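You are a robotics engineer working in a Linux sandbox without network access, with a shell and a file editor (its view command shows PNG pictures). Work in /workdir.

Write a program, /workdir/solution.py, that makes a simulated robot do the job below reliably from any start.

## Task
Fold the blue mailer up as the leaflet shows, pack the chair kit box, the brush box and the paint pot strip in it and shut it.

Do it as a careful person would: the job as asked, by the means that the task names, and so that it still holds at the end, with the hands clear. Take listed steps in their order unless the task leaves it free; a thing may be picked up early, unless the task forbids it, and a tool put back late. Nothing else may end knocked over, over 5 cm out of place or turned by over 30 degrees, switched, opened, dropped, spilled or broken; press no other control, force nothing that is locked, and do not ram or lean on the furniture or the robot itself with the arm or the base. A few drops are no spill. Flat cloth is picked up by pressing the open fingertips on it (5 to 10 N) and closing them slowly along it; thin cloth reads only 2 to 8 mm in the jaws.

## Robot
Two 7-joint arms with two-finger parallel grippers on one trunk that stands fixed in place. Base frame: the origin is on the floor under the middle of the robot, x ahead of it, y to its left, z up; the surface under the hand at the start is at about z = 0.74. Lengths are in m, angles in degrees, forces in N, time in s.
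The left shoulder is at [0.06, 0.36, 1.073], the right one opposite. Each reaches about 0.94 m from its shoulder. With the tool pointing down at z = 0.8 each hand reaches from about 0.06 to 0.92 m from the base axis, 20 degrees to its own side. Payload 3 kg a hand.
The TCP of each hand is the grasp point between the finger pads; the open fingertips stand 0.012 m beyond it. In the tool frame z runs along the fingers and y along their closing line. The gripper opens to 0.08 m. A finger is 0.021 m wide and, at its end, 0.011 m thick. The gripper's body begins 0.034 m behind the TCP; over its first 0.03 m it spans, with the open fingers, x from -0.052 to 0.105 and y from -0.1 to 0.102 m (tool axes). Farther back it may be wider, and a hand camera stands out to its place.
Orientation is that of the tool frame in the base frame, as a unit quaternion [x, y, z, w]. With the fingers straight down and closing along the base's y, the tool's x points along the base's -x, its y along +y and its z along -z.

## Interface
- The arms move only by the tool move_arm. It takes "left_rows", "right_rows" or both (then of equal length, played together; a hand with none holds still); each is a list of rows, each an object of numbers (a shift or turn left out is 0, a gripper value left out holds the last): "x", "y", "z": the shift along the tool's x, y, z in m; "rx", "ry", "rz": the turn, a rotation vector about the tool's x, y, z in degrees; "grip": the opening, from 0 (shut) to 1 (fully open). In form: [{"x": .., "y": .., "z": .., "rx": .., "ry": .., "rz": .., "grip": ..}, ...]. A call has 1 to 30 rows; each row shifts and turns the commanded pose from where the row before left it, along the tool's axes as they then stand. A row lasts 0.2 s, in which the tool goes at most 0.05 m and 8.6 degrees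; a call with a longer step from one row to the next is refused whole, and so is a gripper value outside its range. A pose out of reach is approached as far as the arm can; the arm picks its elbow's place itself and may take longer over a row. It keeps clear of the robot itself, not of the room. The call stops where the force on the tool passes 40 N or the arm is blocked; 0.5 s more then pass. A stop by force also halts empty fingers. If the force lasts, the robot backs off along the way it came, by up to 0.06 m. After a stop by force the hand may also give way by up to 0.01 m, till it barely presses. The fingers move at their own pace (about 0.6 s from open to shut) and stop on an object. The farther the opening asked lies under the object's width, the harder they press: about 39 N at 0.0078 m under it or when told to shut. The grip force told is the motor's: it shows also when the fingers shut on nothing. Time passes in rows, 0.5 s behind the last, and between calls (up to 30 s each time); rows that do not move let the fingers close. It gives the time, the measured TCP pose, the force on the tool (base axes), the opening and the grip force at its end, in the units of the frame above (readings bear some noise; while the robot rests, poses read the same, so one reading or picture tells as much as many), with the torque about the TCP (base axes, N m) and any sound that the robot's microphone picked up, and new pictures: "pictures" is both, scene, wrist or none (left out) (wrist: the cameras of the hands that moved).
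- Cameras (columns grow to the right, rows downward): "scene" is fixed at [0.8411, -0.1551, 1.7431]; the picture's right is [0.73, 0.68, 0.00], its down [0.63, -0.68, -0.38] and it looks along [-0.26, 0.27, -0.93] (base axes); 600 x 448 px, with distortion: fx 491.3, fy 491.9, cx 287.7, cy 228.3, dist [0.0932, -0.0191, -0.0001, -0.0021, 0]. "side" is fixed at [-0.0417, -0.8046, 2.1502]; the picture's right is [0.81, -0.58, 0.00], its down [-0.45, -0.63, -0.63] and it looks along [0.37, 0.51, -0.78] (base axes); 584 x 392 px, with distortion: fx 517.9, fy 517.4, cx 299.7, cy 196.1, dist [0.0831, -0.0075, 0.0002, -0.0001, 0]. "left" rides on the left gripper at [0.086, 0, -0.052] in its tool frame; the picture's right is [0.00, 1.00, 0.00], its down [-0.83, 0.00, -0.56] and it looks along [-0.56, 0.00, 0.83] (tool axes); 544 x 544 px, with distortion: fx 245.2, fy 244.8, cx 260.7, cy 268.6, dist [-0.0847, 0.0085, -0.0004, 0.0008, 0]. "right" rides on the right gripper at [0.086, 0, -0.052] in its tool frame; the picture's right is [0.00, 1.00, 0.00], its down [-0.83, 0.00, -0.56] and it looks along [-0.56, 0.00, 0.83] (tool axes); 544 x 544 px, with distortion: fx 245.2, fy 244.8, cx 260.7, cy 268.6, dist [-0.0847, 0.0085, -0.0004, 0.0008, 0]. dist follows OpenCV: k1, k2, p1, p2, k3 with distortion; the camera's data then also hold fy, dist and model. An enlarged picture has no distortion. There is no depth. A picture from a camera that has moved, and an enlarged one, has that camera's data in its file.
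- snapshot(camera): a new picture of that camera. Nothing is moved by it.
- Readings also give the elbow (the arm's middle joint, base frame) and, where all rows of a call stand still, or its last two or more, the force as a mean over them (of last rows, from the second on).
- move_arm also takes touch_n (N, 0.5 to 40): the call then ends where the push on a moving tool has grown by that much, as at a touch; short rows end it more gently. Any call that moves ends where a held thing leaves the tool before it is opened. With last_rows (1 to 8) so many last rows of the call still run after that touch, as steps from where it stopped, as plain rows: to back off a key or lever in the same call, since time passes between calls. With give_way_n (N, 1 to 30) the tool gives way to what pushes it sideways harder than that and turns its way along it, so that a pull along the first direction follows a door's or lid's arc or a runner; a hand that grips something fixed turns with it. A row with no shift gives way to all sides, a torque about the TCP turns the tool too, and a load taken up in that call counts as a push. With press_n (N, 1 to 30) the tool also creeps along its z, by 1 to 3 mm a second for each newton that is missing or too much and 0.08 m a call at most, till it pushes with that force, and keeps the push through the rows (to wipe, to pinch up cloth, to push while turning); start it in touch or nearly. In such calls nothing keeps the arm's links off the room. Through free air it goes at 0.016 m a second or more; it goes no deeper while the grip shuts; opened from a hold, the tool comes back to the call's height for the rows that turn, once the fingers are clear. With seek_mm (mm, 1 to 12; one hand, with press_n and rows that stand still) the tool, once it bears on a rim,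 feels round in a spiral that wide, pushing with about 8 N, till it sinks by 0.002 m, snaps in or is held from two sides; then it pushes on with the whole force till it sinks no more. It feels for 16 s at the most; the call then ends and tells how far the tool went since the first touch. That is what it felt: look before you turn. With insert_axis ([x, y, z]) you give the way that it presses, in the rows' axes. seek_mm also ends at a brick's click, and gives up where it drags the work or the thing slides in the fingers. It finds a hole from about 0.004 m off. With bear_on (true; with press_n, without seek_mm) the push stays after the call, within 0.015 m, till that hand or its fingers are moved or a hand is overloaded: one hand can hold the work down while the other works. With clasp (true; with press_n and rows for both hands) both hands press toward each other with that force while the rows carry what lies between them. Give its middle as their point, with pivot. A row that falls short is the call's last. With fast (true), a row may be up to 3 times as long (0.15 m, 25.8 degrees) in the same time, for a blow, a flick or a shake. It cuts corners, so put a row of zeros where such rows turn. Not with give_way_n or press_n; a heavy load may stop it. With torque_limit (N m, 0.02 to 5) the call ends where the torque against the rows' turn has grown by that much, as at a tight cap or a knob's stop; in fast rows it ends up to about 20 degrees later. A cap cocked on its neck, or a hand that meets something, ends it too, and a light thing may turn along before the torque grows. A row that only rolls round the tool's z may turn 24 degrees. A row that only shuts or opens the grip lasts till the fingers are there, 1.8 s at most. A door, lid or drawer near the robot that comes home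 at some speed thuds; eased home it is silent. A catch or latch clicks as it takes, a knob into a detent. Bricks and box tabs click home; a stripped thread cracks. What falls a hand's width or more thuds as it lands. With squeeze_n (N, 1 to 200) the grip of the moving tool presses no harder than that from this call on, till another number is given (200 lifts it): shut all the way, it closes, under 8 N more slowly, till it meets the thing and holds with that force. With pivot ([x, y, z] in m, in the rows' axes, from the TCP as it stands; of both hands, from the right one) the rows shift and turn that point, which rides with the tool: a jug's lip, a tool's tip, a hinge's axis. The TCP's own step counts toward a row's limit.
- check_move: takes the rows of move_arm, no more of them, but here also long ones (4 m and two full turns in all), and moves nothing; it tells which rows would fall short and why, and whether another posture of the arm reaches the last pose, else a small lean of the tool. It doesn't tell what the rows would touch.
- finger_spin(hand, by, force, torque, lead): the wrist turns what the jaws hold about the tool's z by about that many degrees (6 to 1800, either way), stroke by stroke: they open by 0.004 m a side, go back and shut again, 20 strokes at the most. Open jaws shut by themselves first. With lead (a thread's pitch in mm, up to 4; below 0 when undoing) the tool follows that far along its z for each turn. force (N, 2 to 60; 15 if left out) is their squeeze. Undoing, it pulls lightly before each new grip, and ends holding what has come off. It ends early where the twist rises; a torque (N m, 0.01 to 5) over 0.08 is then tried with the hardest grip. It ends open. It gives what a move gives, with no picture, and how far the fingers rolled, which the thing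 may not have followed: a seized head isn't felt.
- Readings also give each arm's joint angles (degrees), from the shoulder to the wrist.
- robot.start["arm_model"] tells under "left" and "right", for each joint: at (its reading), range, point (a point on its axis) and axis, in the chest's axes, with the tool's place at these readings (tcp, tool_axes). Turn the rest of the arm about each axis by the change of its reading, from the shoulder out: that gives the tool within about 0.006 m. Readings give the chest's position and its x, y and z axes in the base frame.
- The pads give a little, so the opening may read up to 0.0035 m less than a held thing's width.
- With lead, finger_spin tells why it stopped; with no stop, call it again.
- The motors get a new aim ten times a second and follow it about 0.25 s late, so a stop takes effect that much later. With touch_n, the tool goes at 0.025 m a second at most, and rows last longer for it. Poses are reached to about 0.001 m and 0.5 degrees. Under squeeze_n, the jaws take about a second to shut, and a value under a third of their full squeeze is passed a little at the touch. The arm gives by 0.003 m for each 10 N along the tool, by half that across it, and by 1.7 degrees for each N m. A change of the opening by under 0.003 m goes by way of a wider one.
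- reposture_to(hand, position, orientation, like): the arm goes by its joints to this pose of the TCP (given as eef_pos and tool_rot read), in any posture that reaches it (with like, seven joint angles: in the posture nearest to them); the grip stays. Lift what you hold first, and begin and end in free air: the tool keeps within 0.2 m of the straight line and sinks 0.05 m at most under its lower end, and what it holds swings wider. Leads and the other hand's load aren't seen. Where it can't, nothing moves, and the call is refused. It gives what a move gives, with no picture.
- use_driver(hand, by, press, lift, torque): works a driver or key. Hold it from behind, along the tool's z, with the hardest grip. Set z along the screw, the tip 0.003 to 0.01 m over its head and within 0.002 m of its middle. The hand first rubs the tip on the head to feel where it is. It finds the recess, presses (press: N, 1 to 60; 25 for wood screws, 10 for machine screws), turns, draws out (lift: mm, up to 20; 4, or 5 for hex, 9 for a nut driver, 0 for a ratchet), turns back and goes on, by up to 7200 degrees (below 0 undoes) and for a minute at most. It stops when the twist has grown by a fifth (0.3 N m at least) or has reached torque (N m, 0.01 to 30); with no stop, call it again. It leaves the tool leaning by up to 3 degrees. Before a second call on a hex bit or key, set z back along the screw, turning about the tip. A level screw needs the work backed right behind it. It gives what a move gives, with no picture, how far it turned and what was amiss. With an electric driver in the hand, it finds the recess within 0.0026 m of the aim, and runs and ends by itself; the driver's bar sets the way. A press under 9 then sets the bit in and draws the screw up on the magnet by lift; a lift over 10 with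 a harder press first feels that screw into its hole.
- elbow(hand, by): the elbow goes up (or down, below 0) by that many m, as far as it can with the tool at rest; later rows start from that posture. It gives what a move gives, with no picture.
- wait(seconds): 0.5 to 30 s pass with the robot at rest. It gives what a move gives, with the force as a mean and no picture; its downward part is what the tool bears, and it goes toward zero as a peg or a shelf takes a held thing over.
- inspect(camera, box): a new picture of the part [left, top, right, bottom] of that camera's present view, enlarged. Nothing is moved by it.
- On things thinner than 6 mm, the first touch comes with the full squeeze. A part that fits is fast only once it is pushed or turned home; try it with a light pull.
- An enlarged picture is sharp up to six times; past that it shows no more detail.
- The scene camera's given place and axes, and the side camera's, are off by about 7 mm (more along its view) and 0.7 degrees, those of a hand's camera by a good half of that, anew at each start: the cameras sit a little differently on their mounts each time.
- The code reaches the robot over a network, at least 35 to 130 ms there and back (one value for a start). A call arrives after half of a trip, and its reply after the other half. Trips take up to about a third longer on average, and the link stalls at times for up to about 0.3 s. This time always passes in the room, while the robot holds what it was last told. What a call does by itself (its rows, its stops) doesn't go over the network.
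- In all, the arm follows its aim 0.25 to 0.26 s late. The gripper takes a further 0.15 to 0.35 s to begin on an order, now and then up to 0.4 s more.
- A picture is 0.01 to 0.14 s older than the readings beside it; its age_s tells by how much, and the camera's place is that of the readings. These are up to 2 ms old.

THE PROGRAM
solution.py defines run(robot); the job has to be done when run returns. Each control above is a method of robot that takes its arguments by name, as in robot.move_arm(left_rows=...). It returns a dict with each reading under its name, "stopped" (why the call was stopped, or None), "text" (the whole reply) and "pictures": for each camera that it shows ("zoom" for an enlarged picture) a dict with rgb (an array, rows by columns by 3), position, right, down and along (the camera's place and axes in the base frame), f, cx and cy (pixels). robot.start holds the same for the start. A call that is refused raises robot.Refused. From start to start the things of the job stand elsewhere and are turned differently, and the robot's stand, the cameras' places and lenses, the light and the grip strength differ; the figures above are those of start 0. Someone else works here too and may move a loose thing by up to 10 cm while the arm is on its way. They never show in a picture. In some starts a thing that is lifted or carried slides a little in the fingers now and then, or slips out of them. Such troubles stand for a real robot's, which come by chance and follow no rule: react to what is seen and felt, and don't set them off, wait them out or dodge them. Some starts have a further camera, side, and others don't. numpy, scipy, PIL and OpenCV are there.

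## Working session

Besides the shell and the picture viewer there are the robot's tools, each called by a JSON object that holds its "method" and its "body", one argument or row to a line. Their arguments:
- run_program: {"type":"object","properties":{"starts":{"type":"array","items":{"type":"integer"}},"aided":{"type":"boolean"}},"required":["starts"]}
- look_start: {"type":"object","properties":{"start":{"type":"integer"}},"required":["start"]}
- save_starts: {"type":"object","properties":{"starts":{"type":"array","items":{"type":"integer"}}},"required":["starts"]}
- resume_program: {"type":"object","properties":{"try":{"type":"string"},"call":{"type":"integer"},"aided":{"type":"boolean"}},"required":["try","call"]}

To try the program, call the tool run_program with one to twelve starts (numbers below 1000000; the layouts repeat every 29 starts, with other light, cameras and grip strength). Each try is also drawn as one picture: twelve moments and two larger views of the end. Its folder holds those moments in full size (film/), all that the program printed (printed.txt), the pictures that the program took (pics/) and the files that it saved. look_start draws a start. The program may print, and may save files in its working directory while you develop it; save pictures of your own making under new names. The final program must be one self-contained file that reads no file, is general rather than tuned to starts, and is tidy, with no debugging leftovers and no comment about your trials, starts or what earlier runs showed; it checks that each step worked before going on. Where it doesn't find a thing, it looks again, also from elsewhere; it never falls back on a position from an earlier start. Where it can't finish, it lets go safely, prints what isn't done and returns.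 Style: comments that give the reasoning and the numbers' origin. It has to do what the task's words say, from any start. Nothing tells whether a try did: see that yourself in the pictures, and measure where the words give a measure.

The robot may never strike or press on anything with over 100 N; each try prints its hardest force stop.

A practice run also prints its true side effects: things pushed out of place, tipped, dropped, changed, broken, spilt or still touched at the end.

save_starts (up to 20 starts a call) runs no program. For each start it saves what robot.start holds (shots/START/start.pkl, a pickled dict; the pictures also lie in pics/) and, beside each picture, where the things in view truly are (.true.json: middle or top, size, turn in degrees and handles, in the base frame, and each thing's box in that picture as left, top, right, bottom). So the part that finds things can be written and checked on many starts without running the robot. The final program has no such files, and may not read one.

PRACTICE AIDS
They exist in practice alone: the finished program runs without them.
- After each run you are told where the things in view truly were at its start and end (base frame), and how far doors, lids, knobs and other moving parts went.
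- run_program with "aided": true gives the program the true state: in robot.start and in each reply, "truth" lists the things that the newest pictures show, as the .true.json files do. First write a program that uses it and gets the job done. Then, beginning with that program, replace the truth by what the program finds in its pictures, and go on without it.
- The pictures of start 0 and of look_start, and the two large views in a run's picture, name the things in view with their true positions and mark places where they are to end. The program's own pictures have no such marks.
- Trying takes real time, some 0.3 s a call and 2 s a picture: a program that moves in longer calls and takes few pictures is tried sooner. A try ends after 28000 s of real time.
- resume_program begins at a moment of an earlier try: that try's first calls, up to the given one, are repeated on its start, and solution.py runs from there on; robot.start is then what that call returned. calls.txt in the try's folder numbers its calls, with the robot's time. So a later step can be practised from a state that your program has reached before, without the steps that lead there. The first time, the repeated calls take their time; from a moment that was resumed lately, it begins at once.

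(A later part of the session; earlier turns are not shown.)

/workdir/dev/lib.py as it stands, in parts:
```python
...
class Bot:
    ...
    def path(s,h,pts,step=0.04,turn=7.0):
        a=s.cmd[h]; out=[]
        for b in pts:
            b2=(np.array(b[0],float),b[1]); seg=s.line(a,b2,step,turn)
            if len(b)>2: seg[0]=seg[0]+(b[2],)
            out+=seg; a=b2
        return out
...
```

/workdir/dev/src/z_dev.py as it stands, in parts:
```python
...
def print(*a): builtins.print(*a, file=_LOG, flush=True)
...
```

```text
truly, parts that move: blue mailer left front ear turns from 90 (shut) to 0 (open) degrees: -0 at the start, -0 to -0 on the way, -0 at the end; blue mailer front wall turns from 90 (shut) to 0 (open) degrees: 0 at the start, 0 to 0 on the way, 0 at the end; blue mailer left outer wall turns from 90 (shut) to 0 (open) degrees: -0 at the start, -0 to -0 on the way, -0 at the end; blue mailer left wall top turns from 90 (shut) to 0 (open) degrees: -0 at the start, -0 to -0 on the way, -0 at the end; blue mailer left inner wall turns from 90 (shut) to 0 (open) degrees: -0 at the start, -0 to -0 on the way, -0 at the end; blue mailer right front ear turns from 90 (shut) to 0 (open) degrees: -0 at the start, -0 to -0 on the way, -0 at the end; blue mailer left back ear turns from 90 (shut) to 0 (open) degrees: 0 at the start, 0 to 0 on the way, 0 at the end; blue mailer back wall turns from 90 (shut) to 0 (open) degrees: -0 at the start, -0 to -0 on the way, -0 at the end

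start 8: the program ran to its end; ended at 8 s after 9 calls; force stops 0; side effects: none; picture: runs/058_start8/film.png
truly, at the start (base frame, m): blue mailer middle [0.461, 0.179, 0.741], turned -105.0 degrees; chair kit box middle [0.566, -0.146, 0.76], turned 142.0 degrees; blue mailer inside top [0.465, 0.178, 0.743], turned -105.0 degrees; brush box middle [0.514, -0.212, 0.76], turned 142.0 degrees; paint pot strip middle [0.467, -0.271, 0.76], turned 142.0 degrees; packing board middle [0.514, -0.212, 0.746], turned 142.0 degrees; blue mailer back wall middle [0.544, 0.157, 0.741], turned to -0.0 degrees (shut 90.0, open 0.0); blue mailer lid middle [0.624, 0.135, 0.741], turned to -0.0 degrees (shut 90.0, open 0.0); blue mailer left back ear middle [0.57, 0.261, 0.741], turned to 0.0 degrees (shut 90.0, open 0.0); blue mailer left lid wing middle [0.65, 0.233, 0.741], turned to 0.0 degrees (shut 90.0, open 0.0); blue mailer right back ear middle [0.514, 0.053, 0.741], turned to 0.0 degrees (shut 90.0, open 0.0); blue mailer left outer wall middle [0.493, 0.297, 0.741], turned to -0.0 degrees (shut 90.0, open 0.0); blue mailer right lid wing middle [0.597, 0.037, 0.741], turned to 0.0 degrees (shut 90.0, open 0.0); blue mailer tuck flap middle [0.701, 0.115, 0.741], turned to -0.0 degrees (shut 90.0, open 0.0); blue mailer left wall top middle [0.502, 0.332, 0.741], turned to -0.0 degrees (shut 90.0, open 0.0); blue mailer right outer wall middle [0.43, 0.061, 0.741], turned to -0.0 degrees (shut 90.0, open 0.0)
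truly, at the end (base frame, m): blue mailer middle [0.461, 0.179, 0.741], turned -105.0 degrees; chair kit box middle [0.566, -0.146, 0.76], turned 142.0 degrees; blue mailer inside top [0.465, 0.178, 0.743], turned -105.0 degrees; brush box middle [0.514, -0.212, 0.76], turned 142.0 degrees; paint pot strip middle [0.467, -0.271, 0.76], turned 142.0 degrees; blue mailer front wall middle [0.38, 0.201, 0.741], turned to 0.0 degrees (shut 90.0, open 0.0); blue mailer left front ear middle [0.408, 0.304, 0.741], turned to -0.0 degrees (shut 90.0, open 0.0); blue mailer left outer wall middle [0.493, 0.297, 0.741], turned to -0.0 degrees (shut 90.0, open 0.0); blue mailer right front ear middle [0.353, 0.096, 0.741], turned to -0.0 degrees (shut 90.0, open 0.0); blue mailer left wall top middle [0.502, 0.332, 0.741], turned to -0.0 degrees (shut 90.0, open 0.0); blue mailer right back ear middle [0.514, 0.053, 0.741], turned to 0.0 degrees (shut 90.0, open 0.0); blue mailer right outer wall middle [0.43, 0.061, 0.741], turned to -0.0 degrees (shut 90.0, open 0.0); blue mailer back wall middle [0.544, 0.157, 0.741], turned to -0.0 degrees (shut 90.0, open 0.0); blue mailer right lid wing middle [0.597, 0.037, 0.741], turned to 0.0 degrees (shut 90.0, open 0.0); blue mailer left back ear middle [0.57, 0.261, 0.741], turned to 0.0 degrees (shut 90.0, open 0.0); blue mailer left inner wall middle [0.512, 0.367, 0.741], turned to -0.0 degrees (shut 90.0, open 0.0)
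truly, parts that move: blue mailer back wall turns from 90 (shut) to 0 (open) degrees: -0 at the start, -0 to -0 on the way, -0 at the end; blue mailer lid turns from 90 (shut) to 0 (open) degrees: -0 at the start, -0 to -0 on the way, -0 at the end; blue mailer left back ear turns from 90 (shut) to 0 (open) degrees: 0 at the start, 0 to 0 on the way, 0 at the end; blue mailer left lid wing turns from 90 (shut) to 0 (open) degrees: 0 at the start, 0 to 0 on the way, 0 at the end; blue mailer right back ear turns from 90 (shut) to 0 (open) degrees: 0 at the start, 0 to 0 on the way, 0 at the end; blue mailer left outer wall turns from 90 (shut) to 0 (open) degrees: -0 at the start, -0 to -0 on the way, -0 at the end; blue mailer right lid wing turns from 90 (shut) to 0 (open) degrees: 0 at the start, 0 to 0 on the way, 0 at the end; blue mailer tuck flap turns from 90 (shut) to 0 (open) degrees: -0 at the start, -0 to -0 on the way, -0 at the end

start 9: the program ran to its end; ended at 7 s after 9 calls; force stops 0; side effects: none; picture: runs/058_start9/film.png
truly, at the start (base frame, m): blue mailer middle [0.628, 0.235, 0.741], turned -99.0 degrees; chair kit box middle [0.571, -0.101, 0.76], turned -105.0 degrees; blue mailer inside top [0.632, 0.234, 0.743], turned -99.0 degrees; brush box middle [0.653, -0.123, 0.76], turned -105.0 degrees; paint pot strip middle [0.726, -0.143, 0.76], turned -105.0 degrees; packing board middle [0.653, -0.123, 0.746], turned -105.0 degrees; blue mailer left front ear middle [0.563, 0.354, 0.741], turned to -0.0 degrees (shut 90.0, open 0.0); blue mailer front wall middle [0.544, 0.248, 0.741], turned to 0.0 degrees (shut 90.0, open 0.0); blue mailer left outer wall middle [0.648, 0.355, 0.741], turned to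 -0.0 degrees (shut 90.0, open 0.0); blue mailer left wall top middle [0.653, 0.391, 0.741], turned to -0.0 degrees (shut 90.0, open 0.0); blue mailer right front ear middle [0.528, 0.142, 0.741], turned to -0.0 degrees (shut 90.0, open 0.0); blue mailer left inner wall middle [0.659, 0.427, 0.741], turned to -0.0 degrees (shut 90.0, open 0.0); blue mailer right inner wall middle [0.596, 0.042, 0.741], turned to -0.0 degrees (shut 90.0, open 0.0); blue mailer right wall top middle [0.602, 0.078, 0.741], turned to -0.0 degrees (shut 90.0, open 0.0); blue mailer left back ear middle [0.728, 0.327, 0.741], turned to 0.0 degrees (shut 90.0, open 0.0); blue mailer right outer wall middle [0.608, 0.114, 0.741], turned to -0.0 degrees (shut 90.0, open 0.0)
truly, at the end (base frame, m): blue mailer middle [0.628, 0.235, 0.741], turned -99.0 degrees; chair kit box middle [0.571, -0.101, 0.76], turned -105.0 degrees; blue mailer inside top [0.632, 0.234, 0.743], turned -99.0 degrees; brush box middle [0.653, -0.123, 0.76], turned -105.0 degrees; paint pot strip middle [0.726, -0.143, 0.76], turned -105.0 degrees; blue mailer front wall middle [0.544, 0.248, 0.741], turned to 0.0 degrees (shut 90.0, open 0.0); blue mailer left front ear middle [0.563, 0.354, 0.741], turned to -0.0 degrees (shut 90.0, open 0.0); blue mailer left outer wall middle [0.648, 0.355, 0.741], turned to -0.0 degrees (shut 90.0, open 0.0); blue mailer right front ear middle [0.528, 0.142, 0.741], turned to -0.0 degrees (shut 90.0, open 0.0); blue mailer left wall top middle [0.653, 0.391, 0.741], turned to -0.0 degrees (shut 90.0, open 0.0); blue mailer right back ear middle [0.693, 0.115, 0.741], turned to 0.0 degrees (shut 90.0, open 0.0); blue mailer back wall middle [0.712, 0.221, 0.741], turned to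 -0.0 degrees (shut 90.0, open 0.0); blue mailer left inner wall middle [0.659, 0.427, 0.741], turned to -0.0 degrees (shut 90.0, open 0.0); blue mailer right outer wall middle [0.608, 0.114, 0.741], turned to -0.0 degrees (shut 90.0, open 0.0); blue mailer right wall top middle [0.602, 0.078, 0.741], turned to -0.0 degrees (shut 90.0, open 0.0); blue mailer left back ear middle [0.728, 0.327, 0.741], turned to 0.0 degrees (shut 90.0, open 0.0)
truly, parts that move: blue mailer left front ear turns from 90 (shut) to 0 (open) degrees: -0 at the start, -0 to -0 on the way, -0 at the end; blue mailer front wall turns from 90 (shut) to 0 (open) degrees: 0 at the start, 0 to 0 on the way, 0 at the end; blue mailer left outer wall turns from 90 (shut) to 0 (open) degrees: -0 at the start, -0 to -0 on the way, -0 at the end; blue mailer left wall top turns from 90 (shut) to 0 (open) degrees: -0 at the start, -0 to -0 on the way, -0 at the end; blue mailer right front ear turns from 90 (shut) to 0 (open) degrees: -0 at the start, -0 to -0 on the way, -0 at the end; blue mailer left inner wall turns from 90 (shut) to 0 (open) degrees: -0 at the start, -0 to -0 on the way, -0 at the end; blue mailer right inner wall turns from 90 (shut) to 0 (open) degrees: -0 at the start, -0 to -0 on the way, -0 at the end; blue mailer right wall top turns from 90 (shut) to 0 (open) degrees: -0 at the start, -0 to -0 on the way, -0 at the end

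start 11: the program ran to its end; ended at 7 s after 9 calls; force stops 0; side effects: none; picture: runs/058_start11/film.png
truly, at the start (base frame, m): blue mailer middle [0.726, 0.341, 0.741], turned 142.0 degrees; chair kit box middle [0.662, -0.065, 0.76], turned -171.0 degrees; blue mailer inside top [0.723, 0.338, 0.743], turned 142.0 degrees; brush box middle [0.675, -0.149, 0.76], turned -171.0 degrees; paint pot strip middle [0.687, -0.223, 0.76], turned -171.0 degrees; packing board middle [0.675, -0.149, 0.746], turned -171.0 degrees; blue mailer right back ear middle [0.589, 0.341, 0.741], turned to 0.0 degrees (shut 90.0, open 0.0); blue mailer right outer wall middle [0.629, 0.416, 0.741], turned to -0.0 degrees (shut 90.0, open 0.0); blue mailer right wall top middle [0.6, 0.439, 0.741], turned to -0.0 degrees (shut 90.0, open 0.0); blue mailer right lid wing middle [0.542, 0.271, 0.741], turned to 0.0 degrees (shut 90.0, open 0.0); blue mailer right inner wall middle [0.572, 0.461, 0.741], turned to -0.0 degrees (shut 90.0, open 0.0); blue mailer back wall middle [0.673, 0.274, 0.741], turned to -0.0 degrees (shut 90.0, open 0.0); blue mailer lid middle [0.622, 0.208, 0.741], turned to -0.0 degrees (shut 90.0, open 0.0); blue mailer right front ear middle [0.692, 0.473, 0.741], turned to -0.0 degrees (shut 90.0, open 0.0); blue mailer front wall middle [0.777, 0.408, 0.741], turned to 0.0 degrees (shut 90.0, open 0.0); blue mailer tuck flap middle [0.573, 0.145, 0.741], turned to -0.0 degrees (shut 90.0, open 0.0)
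truly, at the end (base frame, m): blue mailer middle [0.726, 0.341, 0.741], turned 142.0 degrees; chair kit box middle [0.662, -0.065, 0.76], turned -171.0 degrees; blue mailer inside top [0.723, 0.338, 0.743], turned 142.0 degrees; brush box middle [0.675, -0.149, 0.76], turned -171.0 degrees; paint pot strip middle [0.687, -0.223, 0.76], turned -171.0 degrees; blue mailer right back ear middle [0.589, 0.341, 0.741], turned to 0.0 degrees (shut 90.0, open 0.0); blue mailer right outer wall middle [0.629, 0.416, 0.741], turned to -0.0 degrees (shut 90.0, open 0.0); blue mailer right wall top middle [0.6, 0.439, 0.741], turned to -0.0 degrees (shut 90.0, open 0.0); blue mailer right lid wing middle [0.542, 0.271, 0.741], turned to 0.0 degrees (shut 90.0, open 0.0); blue mailer right inner wall middle [0.572, 0.461, 0.741], turned to -0.0 degrees (shut 90.0, open 0.0); blue mailer back wall middle [0.673, 0.274, 0.741], turned to -0.0 degrees (shut 90.0, open 0.0); blue mailer lid middle [0.622, 0.208, 0.741], turned to -0.0 degrees (shut 90.0, open 0.0); blue mailer right front ear middle [0.692, 0.473, 0.741], turned to -0.0 degrees (shut 90.0, open 0.0); blue mailer left lid wing middle [0.703, 0.146, 0.741], turned to 0.0 degrees (shut 90.0, open 0.0); blue mailer tuck flap middle [0.573, 0.145, 0.741], turned to -0.0 degrees (shut 90.0, open 0.0); blue mailer front wall middle [0.777, 0.408, 0.741], turned to 0.0 degrees (shut 90.0, open 0.0)
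truly, parts that move: blue mailer right back ear turns from 90 (shut) to 0 (open) degrees: 0 at the start, 0 to 0 on the way, 0 at the end; blue mailer right outer wall turns from 90 (shut) to 0 (open) degrees: -0 at the start, -0 to -0 on the way, -0 at the end; blue mailer right wall top turns from 90 (shut) to 0 (open) degrees: -0 at the start, -0 to -0 on the way, -0 at the end; blue mailer right lid wing turns from 90 (shut) to 0 (open) degrees: 0 at the start, 0 to 0 on the way, 0 at the end; blue mailer right inner wall turns from 90 (shut) to 0 (open) degrees: -0 at the start, -0 to -0 on the way, -0 at the end; blue mailer back wall turns from 90 (shut) to 0 (open) degrees: -0 at the start, -0 to -0 on the way, -0 at the end; blue mailer lid turns from 90 (shut) to 0 (open) degrees: -0 at the start, -0 to -0 on the way, -0 at the end; blue mailer right front ear turns from 90 (shut) to 0 (open) degrees: -0 at the start, -0 to -0 on the way, -0 at the end

start 12: the program ran to its end; ended at 9 s after 9 calls; force stops 0; side effects: none; picture: runs/058_start12/film.png
truly, at the start (base frame, m): blue mailer middle [0.711, 0.182, 0.741], turned 57.0 degrees; chair kit box middle [0.711, -0.38, 0.76], turned -4.0 degrees; blue mailer inside top [0.707, 0.185, 0.743], turned 57.0 degrees; brush box middle [0.716, -0.295, 0.76], turned -4.0 degrees; paint pot strip middle [0.721, -0.221, 0.76], turned -4.0 degrees; blue mailer back wall middle [0.639, 0.229, 0.741], turned to -0.0 degrees (shut 90.0, open 0.0); blue mailer lid middle [0.57, 0.274, 0.741], turned to -0.0 degrees (shut 90.0, open 0.0); blue mailer left back ear middle [0.582, 0.138, 0.741], turned to 0.0 degrees (shut 90.0, open 0.0); blue mailer right back ear middle [0.699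, 0.318, 0.741], turned to 0.0 degrees (shut 90.0, open 0.0); blue mailer left lid wing middle [0.515, 0.189, 0.741], turned to 0.0 degrees (shut 90.0, open 0.0); blue mailer left outer wall middle [0.644, 0.08, 0.741], turned to -0.0 degrees (shut 90.0, open 0.0); blue mailer right lid wing middle [0.625, 0.359, 0.741], turned to 0.0 degrees (shut 90.0, open 0.0); blue mailer right outer wall middle [0.777, 0.285, 0.741], turned to -0.0 degrees (shut 90.0, open 0.0); blue mailer front wall middle [0.782, 0.136, 0.741], turned to 0.0 degrees (shut 90.0, open 0.0); blue mailer left wall top middle [0.624, 0.049, 0.741], turned to -0.0 degrees (shut 90.0, open 0.0); blue mailer tuck flap middle [0.503, 0.318, 0.741], turned to -0.0 degrees (shut 90.0, open 0.0)
truly, at the end (base frame, m): blue mailer middle [0.711, 0.182, 0.741], turned 57.0 degrees; chair kit box middle [0.711, -0.38, 0.76], turned -4.0 degrees; blue mailer inside top [0.707, 0.185, 0.743], turned 57.0 degrees; brush box middle [0.716, -0.295, 0.76], turned -4.0 degrees; paint pot strip middle [0.721, -0.221, 0.76], turned -4.0 degrees; blue mailer lid middle [0.57, 0.274, 0.741], turned to -0.0 degrees (shut 90.0, open 0.0); blue mailer tuck flap middle [0.503, 0.318, 0.741], turned to -0.0 degrees (shut 90.0, open 0.0); blue mailer left lid wing middle [0.515, 0.189, 0.741], turned to 0.0 degrees (shut 90.0, open 0.0); blue mailer back wall middle [0.639, 0.229, 0.741], turned to -0.0 degrees (shut 90.0, open 0.0); blue mailer right lid wing middle [0.625, 0.359, 0.741], turned to 0.0 degrees (shut 90.0, open 0.0); blue mailer left back ear middle [0.582, 0.138, 0.741], turned to 0.0 degrees (shut 90.0, open 0.0); blue mailer right back ear middle [0.699, 0.318, 0.741], turned to 0.0 degrees (shut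 90.0, open 0.0); blue mailer left outer wall middle [0.644, 0.08, 0.741], turned to -0.0 degrees (shut 90.0, open 0.0); blue mailer left front ear middle [0.722, 0.047, 0.741], turned to -0.0 degrees (shut 90.0, open 0.0); blue mailer left wall top middle [0.624, 0.049, 0.741], turned to -0.0 degrees (shut 90.0, open 0.0); blue mailer left inner wall middle [0.605, 0.019, 0.741], turned to -0.0 degrees (shut 90.0, open 0.0)
truly, parts that move: blue mailer back wall turns from 90 (shut) to 0 (open) degrees: -0 at the start, -0 to -0 on the way, -0 at the end; blue mailer lid turns from 90 (shut) to 0 (open) degrees: -0 at the start, -0 to -0 on the way, -0 at the end; blue mailer left back ear turns from 90 (shut) to 0 (open) degrees: 0 at the start, 0 to 0 on the way, 0 at the end; blue mailer right back ear turns from 90 (shut) to 0 (open) degrees: 0 at the start, 0 to 0 on the way, 0 at the end; blue mailer left lid wing turns from 90 (shut) to 0 (open) degrees: 0 at the start, 0 to 0 on the way, 0 at the end; blue mailer left outer wall turns from 90 (shut) to 0 (open) degrees: -0 at the start, -0 to -0 on the way, -0 at the end; blue mailer right lid wing turns from 90 (shut) to 0 (open) degrees: 0 at the start, 0 to 0 on the way, 0 at the end; blue mailer right outer wall turns from 90 (shut) to 0 (open) degrees: -0 at the start, -0 to -0 on the way, -0 at the end

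start 14: the program ran to its end; ended at 7 s after 9 calls; force stops 0; side effects: none; picture: runs/058_start14/film.png
truly, at the start (base frame, m): blue mailer middle [0.608, 0.362, 0.741], turned -113.0 degrees; chair kit box middle [0.665, -0.183, 0.76], turned -16.0 degrees; blue mailer inside top [0.612, 0.361, 0.743], turned -113.0 degrees; brush box middle [0.688, -0.101, 0.76], turned -16.0 degrees; paint pot strip middle [0.709, -0.029, 0.76], turned -16.0 degrees; blue mailer right outer wall middle [0.559, 0.25, 0.741], turned to -0.0 degrees (shut 90.0, open 0.0); blue mailer right front ear middle [0.488, 0.297, 0.741], turned to -0.0 degrees (shut 90.0, open 0.0); packing board middle [0.688, -0.101, 0.746], turned -16.0 degrees; blue mailer right wall top middle [0.545, 0.217, 0.741], turned to -0.0 degrees (shut 90.0, open 0.0); blue mailer front wall middle [0.53, 0.396, 0.741], turned to 0.0 degrees (shut 90.0, open 0.0); blue mailer right inner wall middle [0.53, 0.184, 0.741], turned to -0.0 degrees (shut 90.0, open 0.0); blue mailer right back ear middle [0.642, 0.23, 0.741], turned to 0.0 degrees (shut 90.0, open 0.0); blue mailer back wall middle [0.686, 0.328, 0.741], turned to -0.0 degrees (shut 90.0, open 0.0); blue mailer left front ear middle [0.574, 0.494, 0.741], turned to -0.0 degrees (shut 90.0, open 0.0); blue mailer right lid wing middle [0.722, 0.202, 0.741], turned to 0.0 degrees (shut 90.0, open 0.0); blue mailer left outer wall middle [0.657, 0.474, 0.741], turned to -0.0 degrees (shut 90.0, open 0.0)
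truly, at the end (base frame, m): blue mailer middle [0.608, 0.362, 0.741], turned -113.0 degrees; chair kit box middle [0.665, -0.183, 0.76], turned -16.0 degrees; blue mailer inside top [0.612, 0.361, 0.743], turned -113.0 degrees; brush box middle [0.688, -0.101, 0.76], turned -16.0 degrees; paint pot strip middle [0.709, -0.029, 0.76], turned -16.0 degrees; blue mailer front wall middle [0.53, 0.396, 0.741], turned to 0.0 degrees (shut 90.0, open 0.0); blue mailer left front ear middle [0.574, 0.494, 0.741], turned to -0.0 degrees (shut 90.0, open 0.0); blue mailer right front ear middle [0.488, 0.297, 0.741], turned to -0.0 degrees (shut 90.0, open 0.0); blue mailer left outer wall middle [0.657, 0.474, 0.741], turned to -0.0 degrees (shut 90.0, open 0.0); blue mailer right outer wall middle [0.559, 0.25, 0.741], turned to -0.0 degrees (shut 90.0, open 0.0); blue mailer back wall middle [0.686, 0.328, 0.741], turned to -0.0 degrees (shut 90.0, open 0.0); blue mailer left wall top middle [0.671, 0.508, 0.741], turned to -0.0 degrees (shut 90.0, open 0.0); blue mailer right wall top middle [0.545, 0.217, 0.741], turned to -0.0 degrees (shut 90.0, open 0.0); blue mailer right back ear middle [0.642, 0.23, 0.741], turned to 0.0 degrees (shut 90.0, open 0.0); blue mailer left back ear middle [0.727, 0.428, 0.741], turned to 0.0 degrees (shut 90.0, open 0.0); blue mailer right inner wall middle [0.53, 0.184, 0.741], turned to -0.0 degrees (shut 90.0, open 0.0)
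truly, parts that move: blue mailer right outer wall turns from 90 (shut) to 0 (open) degrees: -0 at the start, -0 to -0 on the way, -0 at the end; blue mailer right front ear turns from 90 (shut) to 0 (open) degrees: -0 at the start, -0 to -0 on the way, -0 at the end; blue mailer right wall top turns from 90 (shut) to 0 (open) degrees: -0 at the start, -0 to -0 on the way, -0 at the end; blue mailer front wall turns from 90 (shut) to 0 (open) degrees: 0 at the start, 0 to 0 on the way, 0 at the end; blue mailer right inner wall turns from 90 (shut) to 0 (open) degrees: -0 at the start, -0 to -0 on the way, -0 at the end; blue mailer right back ear turns from 90 (shut) to 0 (open) degrees: 0 at the start, 0 to 0 on the way, 0 at the end; blue mailer back wall turns from 90 (shut) to 0 (open) degrees: -0 at the start, -0 to -0 on the way, -0 at the end; blue mailer left front ear turns from 90 (shut) to 0 (open) degrees: -0 at the start, -0 to -0 on the way, -0 at the end

start 17: the program ran to its end; ended at 7 s after 9 calls; force stops 0; side effects: none; picture: runs/058_start17/film.png
truly, at the start (base frame, m): blue mailer middle [0.55, 0.222, 0.741], turned -131.0 degrees; chair kit box middle [0.589, -0.09, 0.76], turned 120.0 degrees; blue mailer inside top [0.553, 0.219, 0.743], turned -131.0 degrees; brush box middle [0.515, -0.132, 0.76], turned 120.0 degrees; paint pot strip middle [0.45, -0.17, 0.76], turned 120.0 degrees; blue mailer front wall middle [0.487, 0.278, 0.741], turned to 0.0 degrees (shut 90.0, open 0.0); blue mailer right front ear middle [0.417, 0.196, 0.741], turned to -0.0 degrees (shut 90.0, open 0.0); packing board middle [0.515, -0.132, 0.746], turned 120.0 degrees; blue mailer right outer wall middle [0.47, 0.13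, 0.741], turned to -0.0 degrees (shut 90.0, open 0.0); blue mailer left front ear middle [0.559, 0.357, 0.741], turned to -0.0 degrees (shut 90.0, open 0.0); blue mailer right wall top middle [0.445, 0.102, 0.741], turned to -0.0 degrees (shut 90.0, open 0.0); blue mailer back wall middle [0.614, 0.165, 0.741], turned to -0.0 degrees (shut 90.0, open 0.0); blue mailer left outer wall middle [0.631, 0.313, 0.741], turned to -0.0 degrees (shut 90.0, open 0.0); blue mailer right inner wall middle [0.422, 0.075, 0.741], turned to -0.0 degrees (shut 90.0, open 0.0); blue mailer right back ear middle [0.542, 0.086, 0.741], turned to 0.0 degrees (shut 90.0, open 0.0); blue mailer left wall top middle [0.656, 0.341, 0.741], turned to -0.0 degrees (shut 90.0, open 0.0)
truly, at the end (base frame, m): blue mailer middle [0.55, 0.222, 0.741], turned -131.0 degrees; chair kit box middle [0.589, -0.09, 0.76], turned 120.0 degrees; blue mailer inside top [0.553, 0.219, 0.743], turned -131.0 degrees; brush box middle [0.515, -0.132, 0.76], turned 120.0 degrees; paint pot strip middle [0.45, -0.17, 0.76], turned 120.0 degrees; blue mailer front wall middle [0.487, 0.278, 0.741], turned to 0.0 degrees (shut 90.0, open 0.0); blue mailer right front ear middle [0.417, 0.196, 0.741], turned to -0.0 degrees (shut 90.0, open 0.0); blue mailer right outer wall middle [0.47, 0.13, 0.741], turned to -0.0 degrees (shut 90.0, open 0.0); blue mailer left front ear middle [0.559, 0.357, 0.741], turned to -0.0 degrees (shut 90.0, open 0.0); blue mailer right wall top middle [0.445, 0.102, 0.741], turned to -0.0 degrees (shut 90.0, open 0.0); blue mailer right lid wing middle [0.609, 0.034, 0.741], turned to 0.0 degrees (shut 90.0, open 0.0); blue mailer back wall middle [0.614, 0.165, 0.741], turned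 to -0.0 degrees (shut 90.0, open 0.0); blue mailer right back ear middle [0.542, 0.086, 0.741], turned to 0.0 degrees (shut 90.0, open 0.0); blue mailer right inner wall middle [0.422, 0.075, 0.741], turned to -0.0 degrees (shut 90.0, open 0.0); blue mailer left outer wall middle [0.631, 0.313, 0.741], turned to -0.0 degrees (shut 90.0, open 0.0); blue mailer lid middle [0.677, 0.11, 0.741], turned to -0.0 degrees (shut 90.0, open 0.0)
truly, parts that move: blue mailer front wall turns from 90 (shut) to 0 (open) degrees: 0 at the start, 0 to 0 on the way, 0 at the end; blue mailer right front ear turns from 90 (shut) to 0 (open) degrees: -0 at the start, -0 to -0 on the way, -0 at the end; blue mailer right outer wall turns from 90 (shut) to 0 (open) degrees: -0 at the start, -0 to -0 on the way, -0 at the end; blue mailer left front ear turns from 90 (shut) to 0 (open) degrees: -0 at the start, -0 to -0 on the way, -0 at the end; blue mailer right wall top turns from 90 (shut) to 0 (open) degrees: -0 at the start, -0 to -0 on the way, -0 at the end; blue mailer back wall turns from 90 (shut) to 0 (open) degrees: -0 at the start, -0 to -0 on the way, -0 at the end; blue mailer left outer wall turns from 90 (shut) to 0 (open) degrees: -0 at the start, -0 to -0 on the way, -0 at the end; blue mailer right inner wall turns from 90 (shut) to 0 (open) degrees: -0 at the start, -0 to -0 on the way, -0 at the end

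start 20: the program ran to its end; ended at 8 s after 9 calls; force stops 0; side effects: none; picture: runs/058_start20/film.png
truly, at the start (base frame, m): blue mailer middle [0.672, 0.232, 0.741], turned 160.0 degrees; chair kit box middle [0.669, -0.138, 0.76], turned -92.0 degrees; blue mailer inside top [0.671, 0.228, 0.743], turned 160.0 degrees; brush box middle [0.754, -0.141, 0.76], turned -92.0 degrees; paint pot strip middle [0.829, -0.144, 0.76], turned -92.0 degrees; blue mailer right wall top middle [0.523, 0.286, 0.741], turned to -0.0 degrees (shut 90.0, open 0.0); blue mailer right outer wall middle [0.558, 0.274, 0.741], turned to -0.0 degrees (shut 90.0, open 0.0); blue mailer right inner wall middle [0.489, 0.299, 0.741], turned to -0.0 degrees (shut 90.0, open 0.0); blue mailer right front ear middle [0.6, 0.347, 0.741], turned to -0.0 degrees (shut 90.0, open 0.0); blue mailer right back ear middle [0.542, 0.19, 0.741], turned to 0.0 degrees (shut 90.0, open 0.0); blue mailer front wall middle [0.701, 0.311, 0.741], turned to 0.0 degrees (shut 90.0, open 0.0); blue mailer back wall middle [0.643, 0.152, 0.741], turned to -0.0 degrees (shut 90.0, open 0.0); blue mailer right lid wing middle [0.519, 0.109, 0.741], turned to 0.0 degrees (shut 90.0, open 0.0); packing board middle [0.754, -0.141, 0.746], turned -92.0 degrees; blue mailer lid middle [0.614, 0.074, 0.741], turned to -0.0 degrees (shut 90.0, open 0.0); blue mailer left front ear middle [0.802, 0.273, 0.741], turned to -0.0 degrees (shut 90.0, open 0.0)
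truly, at the end (base frame, m): blue mailer middle [0.672, 0.232, 0.741], turned 160.0 degrees; chair kit box middle [0.669, -0.138, 0.76], turned -92.0 degrees; blue mailer inside top [0.671, 0.228, 0.743], turned 160.0 degrees; brush box middle [0.754, -0.141, 0.76], turned -92.0 degrees; paint pot strip middle [0.829, -0.144, 0.76], turned -92.0 degrees; blue mailer right outer wall middle [0.558, 0.274, 0.741], turned to -0.0 degrees (shut 90.0, open 0.0); blue mailer right wall top middle [0.523, 0.286, 0.741], turned to -0.0 degrees (shut 90.0, open 0.0); blue mailer right back ear middle [0.542, 0.19, 0.741], turned to 0.0 degrees (shut 90.0, open 0.0); blue mailer right inner wall middle [0.489, 0.299, 0.741], turned to -0.0 degrees (shut 90.0, open 0.0); blue mailer right front ear middle [0.6, 0.347, 0.741], turned to -0.0 degrees (shut 90.0, open 0.0); blue mailer right lid wing middle [0.519, 0.109, 0.741], turned to 0.0 degrees (shut 90.0, open 0.0); blue mailer back wall middle [0.643, 0.152, 0.741], turned to -0.0 degrees (shut 90.0, open 0.0); blue mailer left lid wing middle [0.71, 0.039, 0.741], turned to 0.0 degrees (shut 90.0, open 0.0); blue mailer lid middle [0.614, 0.074, 0.741], turned to -0.0 degrees (shut 90.0, open 0.0); blue mailer front wall middle [0.701, 0.311, 0.741], turned to 0.0 degrees (shut 90.0, open 0.0); blue mailer tuck flap middle [0.587, -0.001, 0.741], turned to -0.0 degrees (shut 90.0, open 0.0)
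truly, parts that move: blue mailer right wall top turns from 90 (shut) to 0 (open) degrees: -0 at the start, -0 to -0 on the way, -0 at the end; blue mailer right outer wall turns from 90 (shut) to 0 (open) degrees: -0 at the start, -0 to -0 on the way, -0 at the end; blue mailer right inner wall turns from 90 (shut) to 0 (open) degrees: -0 at the start, -0 to -0 on the way, -0 at the end; blue mailer right front ear turns from 90 (shut) to 0 (open) degrees: -0 at the start, -0 to -0 on the way, -0 at the end; blue mailer right back ear turns from 90 (shut) to 0 (open) degrees: 0 at the start, 0 to 0 on the way, 0 at the end; blue mailer front wall turns from 90 (shut) to 0 (open) degrees: 0 at the start, 0 to 0 on the way, 0 at the end; blue mailer back wall turns from 90 (shut) to 0 (open) degrees: -0 at the start, -0 to -0 on the way, -0 at the end; blue mailer right lid wing turns from 90 (shut) to 0 (open) degrees: 0 at the start, 0 to 0 on the way, 0 at the end

start 24: the program ran to its end; ended at 8 s after 9 calls; force stops 0; side effects: none; picture: runs/058_start24/film.png
truly, at the start (base frame, m): blue mailer middle [0.649, 0.098, 0.741], turned 44.0 degrees; chair kit box middle [0.598, -0.403, 0.76], turned -9.0 degrees; blue mailer inside top [0.647, 0.1, 0.743], turned 44.0 degrees; brush box middle [0.611, -0.319, 0.76], turned -9.0 degrees; paint pot strip middle [0.623, -0.245, 0.76], turned -9.0 degrees; packing board middle [0.611, -0.319, 0.746], turned -9.0 degrees; blue mailer left lid wing middle [0.46, 0.148, 0.741], turned to 0.0 degrees (shut 90.0, open 0.0); blue mailer left back ear middle [0.514, 0.083, 0.741], turned to 0.0 degrees (shut 90.0, open 0.0); blue mailer left inner wall middle [0.509, -0.037, 0.741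], turned to -0.0 degrees (shut 90.0, open 0.0); blue mailer left wall top middle [0.535, -0.012, 0.741], turned to -0.0 degrees (shut 90.0, open 0.0); blue mailer left outer wall middle [0.561, 0.013, 0.741], turned to -0.0 degrees (shut 90.0, open 0.0); blue mailer left front ear middle [0.63, -0.037, 0.741], turned to -0.0 degrees (shut 90.0, open 0.0); blue mailer lid middle [0.533, 0.219, 0.741], turned to -0.0 degrees (shut 90.0, open 0.0); blue mailer back wall middle [0.59, 0.159, 0.741], turned to -0.0 degrees (shut 90.0, open 0.0); blue mailer tuck flap middle [0.477, 0.276, 0.741], turned to -0.0 degrees (shut 90.0, open 0.0); mailer leaflet middle [0.902, -0.143, 0.873], turned -84.0 degrees
truly, at the end (base frame, m): blue mailer middle [0.649, 0.098, 0.741], turned 44.0 degrees; chair kit box middle [0.598, -0.403, 0.76], turned -9.0 degrees; blue mailer inside top [0.647, 0.1, 0.743], turned 44.0 degrees; brush box middle [0.611, -0.319, 0.76], turned -9.0 degrees; paint pot strip middle [0.623, -0.245, 0.76], turned -9.0 degrees; blue mailer lid middle [0.533, 0.219, 0.741], turned to -0.0 degrees (shut 90.0, open 0.0); blue mailer left lid wing middle [0.46, 0.148, 0.741], turned to 0.0 degrees (shut 90.0, open 0.0); blue mailer tuck flap middle [0.477, 0.276, 0.741], turned to -0.0 degrees (shut 90.0, open 0.0); blue mailer back wall middle [0.59, 0.159, 0.741], turned to -0.0 degrees (shut 90.0, open 0.0); blue mailer left back ear middle [0.514, 0.083, 0.741], turned to 0.0 degrees (shut 90.0, open 0.0); blue mailer right lid wing middle [0.606, 0.289, 0.741], turned to 0.0 degrees (shut 90.0, open 0.0); blue mailer left front ear middle [0.63, -0.037, 0.741], turned to -0.0 degrees (shut 90.0, open 0.0); blue mailer right back ear middle [0.669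, 0.232, 0.741], turned to 0.0 degrees (shut 90.0, open 0.0); blue mailer left outer wall middle [0.561, 0.013, 0.741], turned to -0.0 degrees (shut 90.0, open 0.0); blue mailer front wall middle [0.708, 0.037, 0.741], turned to 0.0 degrees (shut 90.0, open 0.0); blue mailer left wall top middle [0.535, -0.012, 0.741], turned to -0.0 degrees (shut 90.0, open 0.0)
truly, parts that move: blue mailer left lid wing turns from 90 (shut) to 0 (open) degrees: 0 at the start, 0 to 0 on the way, 0 at the end; blue mailer left back ear turns from 90 (shut) to 0 (open) degrees: 0 at the start, 0 to 0 on the way, 0 at the end; blue mailer left inner wall turns from 90 (shut) to 0 (open) degrees: -0 at the start, -0 to -0 on the way, -0 at the end; blue mailer left wall top turns from 90 (shut) to 0 (open) degrees: -0 at the start, -0 to -0 on the way, -0 at the end; blue mailer left outer wall turns from 90 (shut) to 0 (open) degrees: -0 at the start, -0 to -0 on the way, -0 at the end; blue mailer left front ear turns from 90 (shut) to 0 (open) degrees: -0 at the start, -0 to -0 on the way, -0 at the end; blue mailer lid turns from 90 (shut) to 0 (open) degrees: -0 at the start, -0 to -0 on the way, -0 at the end; blue mailer back wall turns from 90 (shut) to 0 (open) degrees: -0 at the start, -0 to -0 on the way, -0 at the end

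start 27: the program ran to its end; ended at 9 s after 9 calls; force stops 0; side effects: none; picture: runs/058_start27/film.png
truly, at the start (base frame, m): blue mailer middle [0.776, 0.199, 0.741], turned 72.0 degrees; chair kit box middle [0.7, -0.176, 0.76], turned -119.0 degrees; blue mailer inside top [0.772, 0.2, 0.743], turned 72.0 degrees; brush box middle [0.774, -0.217, 0.76], turned -119.0 degrees; paint pot strip middle [0.84, -0.253, 0.76], turned -119.0 degrees; blue mailer tuck flap middle [0.54, 0.277, 0.741], turned to -0.0 degrees (shut 90.0, open 0.0); blue mailer left lid wing middle [0.584, 0.155, 0.741], turned to 0.0 degrees (shut 90.0, open 0.0); blue mailer lid middle [0.616, 0.252, 0.741], turned to -0.0 degrees (shut 90.0, open 0.0); blue mailer right lid wing middle [0.648, 0.348, 0.741], turned to 0.0 degrees (shut 90.0, open 0.0); blue mailer left back ear middle [0.663, 0.123, 0.741], turned to 0.0 degrees (shut 90.0, open 0.0); blue mailer back wall middle [0.695, 0.225, 0.741], turned to -0.0 degrees (shut 90.0, open 0.0); packing board middle [0.774, -0.217, 0.746], turned -119.0 degrees; blue mailer left inner wall middle [0.715, 0.014, 0.741], turned to -0.0 degrees (shut 90.0, open 0.0); blue mailer right back ear middle [0.73, 0.327, 0.741], turned to 0.0 degrees (shut 90.0, open 0.0); blue mailer left outer wall middle [0.737, 0.083, 0.741], turned to -0.0 degrees (shut 90.0, open 0.0); blue mailer left wall top middle [0.726, 0.048, 0.741], turned to -0.0 degrees (shut 90.0, open 0.0)
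truly, at the end (base frame, m): blue mailer middle [0.776, 0.199, 0.741], turned 72.0 degrees; chair kit box middle [0.7, -0.176, 0.76], turned -119.0 degrees; blue mailer inside top [0.772, 0.2, 0.743], turned 72.0 degrees; brush box middle [0.774, -0.217, 0.76], turned -119.0 degrees; paint pot strip middle [0.84, -0.253, 0.76], turned -119.0 degrees; blue mailer lid middle [0.616, 0.252, 0.741], turned to -0.0 degrees (shut 90.0, open 0.0); blue mailer tuck flap middle [0.54, 0.277, 0.741], turned to -0.0 degrees (shut 90.0, open 0.0); blue mailer right lid wing middle [0.648, 0.348, 0.741], turned to 0.0 degrees (shut 90.0, open 0.0); blue mailer back wall middle [0.695, 0.225, 0.741], turned to -0.0 degrees (shut 90.0, open 0.0); blue mailer left lid wing middle [0.584, 0.155, 0.741], turned to 0.0 degrees (shut 90.0, open 0.0); blue mailer right back ear middle [0.73, 0.327, 0.741], turned to 0.0 degrees (shut 90.0, open 0.0); blue mailer left back ear middle [0.663, 0.123, 0.741], turned to 0.0 degrees (shut 90.0, open 0.0); blue mailer left wall top middle [0.726, 0.048, 0.741], turned to -0.0 degrees (shut 90.0, open 0.0); blue mailer left inner wall middle [0.715, 0.014, 0.741], turned to -0.0 degrees (shut 90.0, open 0.0); blue mailer left outer wall middle [0.737, 0.083, 0.741], turned to -0.0 degrees (shut 90.0, open 0.0); blue mailer right outer wall middle [0.814, 0.315, 0.741], turned to -0.0 degrees (shut 90.0, open 0.0)
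truly, parts that move: blue mailer tuck flap turns from 90 (shut) to 0 (open) degrees: -0 at the start, -0 to -0 on the way, -0 at the end; blue mailer left lid wing turns from 90 (shut) to 0 (open) degrees: 0 at the start, 0 to 0 on the way, 0 at the end; blue mailer lid turns from 90 (shut) to 0 (open) degrees: -0 at the start, -0 to -0 on the way, -0 at the end; blue mailer right lid wing turns from 90 (shut) to 0 (open) degrees: 0 at the start, 0 to 0 on the way, 0 at the end; blue mailer left back ear turns from 90 (shut) to 0 (open) degrees: 0 at the start, 0 to 0 on the way, 0 at the end; blue mailer back wall turns from 90 (shut) to 0 (open) degrees: -0 at the start, -0 to -0 on the way, -0 at the end; blue mailer left inner wall turns from 90 (shut) to 0 (open) degrees: -0 at the start, -0 to -0 on the way, -0 at the end; blue mailer right back ear turns from 90 (shut) to 0 (open) degrees: 0 at the start, 0 to 0 on the way, 0 at the end
```

```bash
cd /workdir; ls runs/058_start0 runs/058_start0/pics; cat runs/058_start0/log.txt; cat > dev/sheet.py <<'E'
import pickle,glob,sys,cv2,numpy as np
def load(run):
    return [pickle.load(open(f,'rb')) for f in sorted(glob.glob(f'/workdir/runs/{run}/look*.pkl'))]
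def sheet(ims,cols,scale=1.0,out='/workdir/tmp/s.png',rgb=True):
    ims=[cv2.resize(i,None,fx=scale,fy=scale,interpolation=cv2.INTER_AREA) if scale!=1 else i for i in ims]
    ims=[cv2.cvtColor(i,cv2.COLOR_GRAY2BGR) if i.ndim==2 else i for i in ims]
    h=max(i.shape[0] for i in ims); w=max(i.shape[1] for i in ims)
    rows=(len(ims)+cols-1)//cols
    S=np.zeros((rows*h,cols*w,3),np.uint8)
    for k,i in enumerate(ims): S[k//cols*h:k//cols*h+i.shape[0],k%cols*w:k%cols*w+i.shape[1]]=i
    cv2.imwrite(out,S[...,::-1] if rgb else S)
E
python3 - <<'E'
import sys; sys.path.insert(0,'/workdir/dev')
from sheet import *
ims=[]
for r in ('058_start0','058_start27'):
    L=load(r)
    for s in (-1,1):
        for l in L: ims.append(np.array(l['pics'][s]['rgb']))
print({k:v for k,v in L[0]['pics'][1].items() if k!='rgb'})
sheet(ims,3,0.75)
E
```

```text
runs/058_start0:
calls.txt
film
film.png
log.txt
look001_survey.pkl
look002_calib.pkl
look003_calib.pkl
pics
printed.txt
solution.py

runs/058_start0/pics:
000_left.json
000_left.png
000_right.json
000_right.png
000_scene.json
000_scene.png
000_side.json
000_side.png
002_left.json
002_left.png
003_right.json
003_right.png
005_left.json
005_left.png
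007_right.json
007_right.png
009_left.json
009_left.png
010_right.json
010_right.png
#1  L[500,230,351] F[1,0,-1] g79.9 q[10,-16,6,133,2,63,15] R[499,-168,349] F[0,0,0] g79.8 q[13,-13,10,130,2,63,22]
LOOK 1 survey:  | 581 227 -117.0
#4  L[598,340,291] F[0,1,0] g79.9 q[9,0,-9,125,11,54,-87] R[506,138,244] F[-1,0,0] g79.8 q[30,21,21,109,-18,39,31]
LOOK 2 calib:  | 581 227 -117.0
#7  L[503,262,239] F[-1,0,0] g79.9 q[9,-13,4,153,8,26,-19] R[636,69,290] F[0,0,0] g79.8 q[10,34,33,83,-12,64,-53]
LOOK 3 calib:  | 581 227 -117.0
{'position': array([ 0.4134, -0.1697,  1.1425]), 'right': array([-3.0e-04,  1.0e+00, -1.1e-03]), 'down': array([8.270e-01, 8.000e-04, 5.623e-01]), 'along': array([ 5.623e-01, -7.000e-04, -8.270e-01]), 'f': 245.2, 'cx': 260.7, 'cy': 268.6, 'fy': 244.8, 'dist': array([-0.0847,  0.0085, -0.0004,  0.0008,  0.    ]), 'model': 'radial', 'age_s': 0.026}
```

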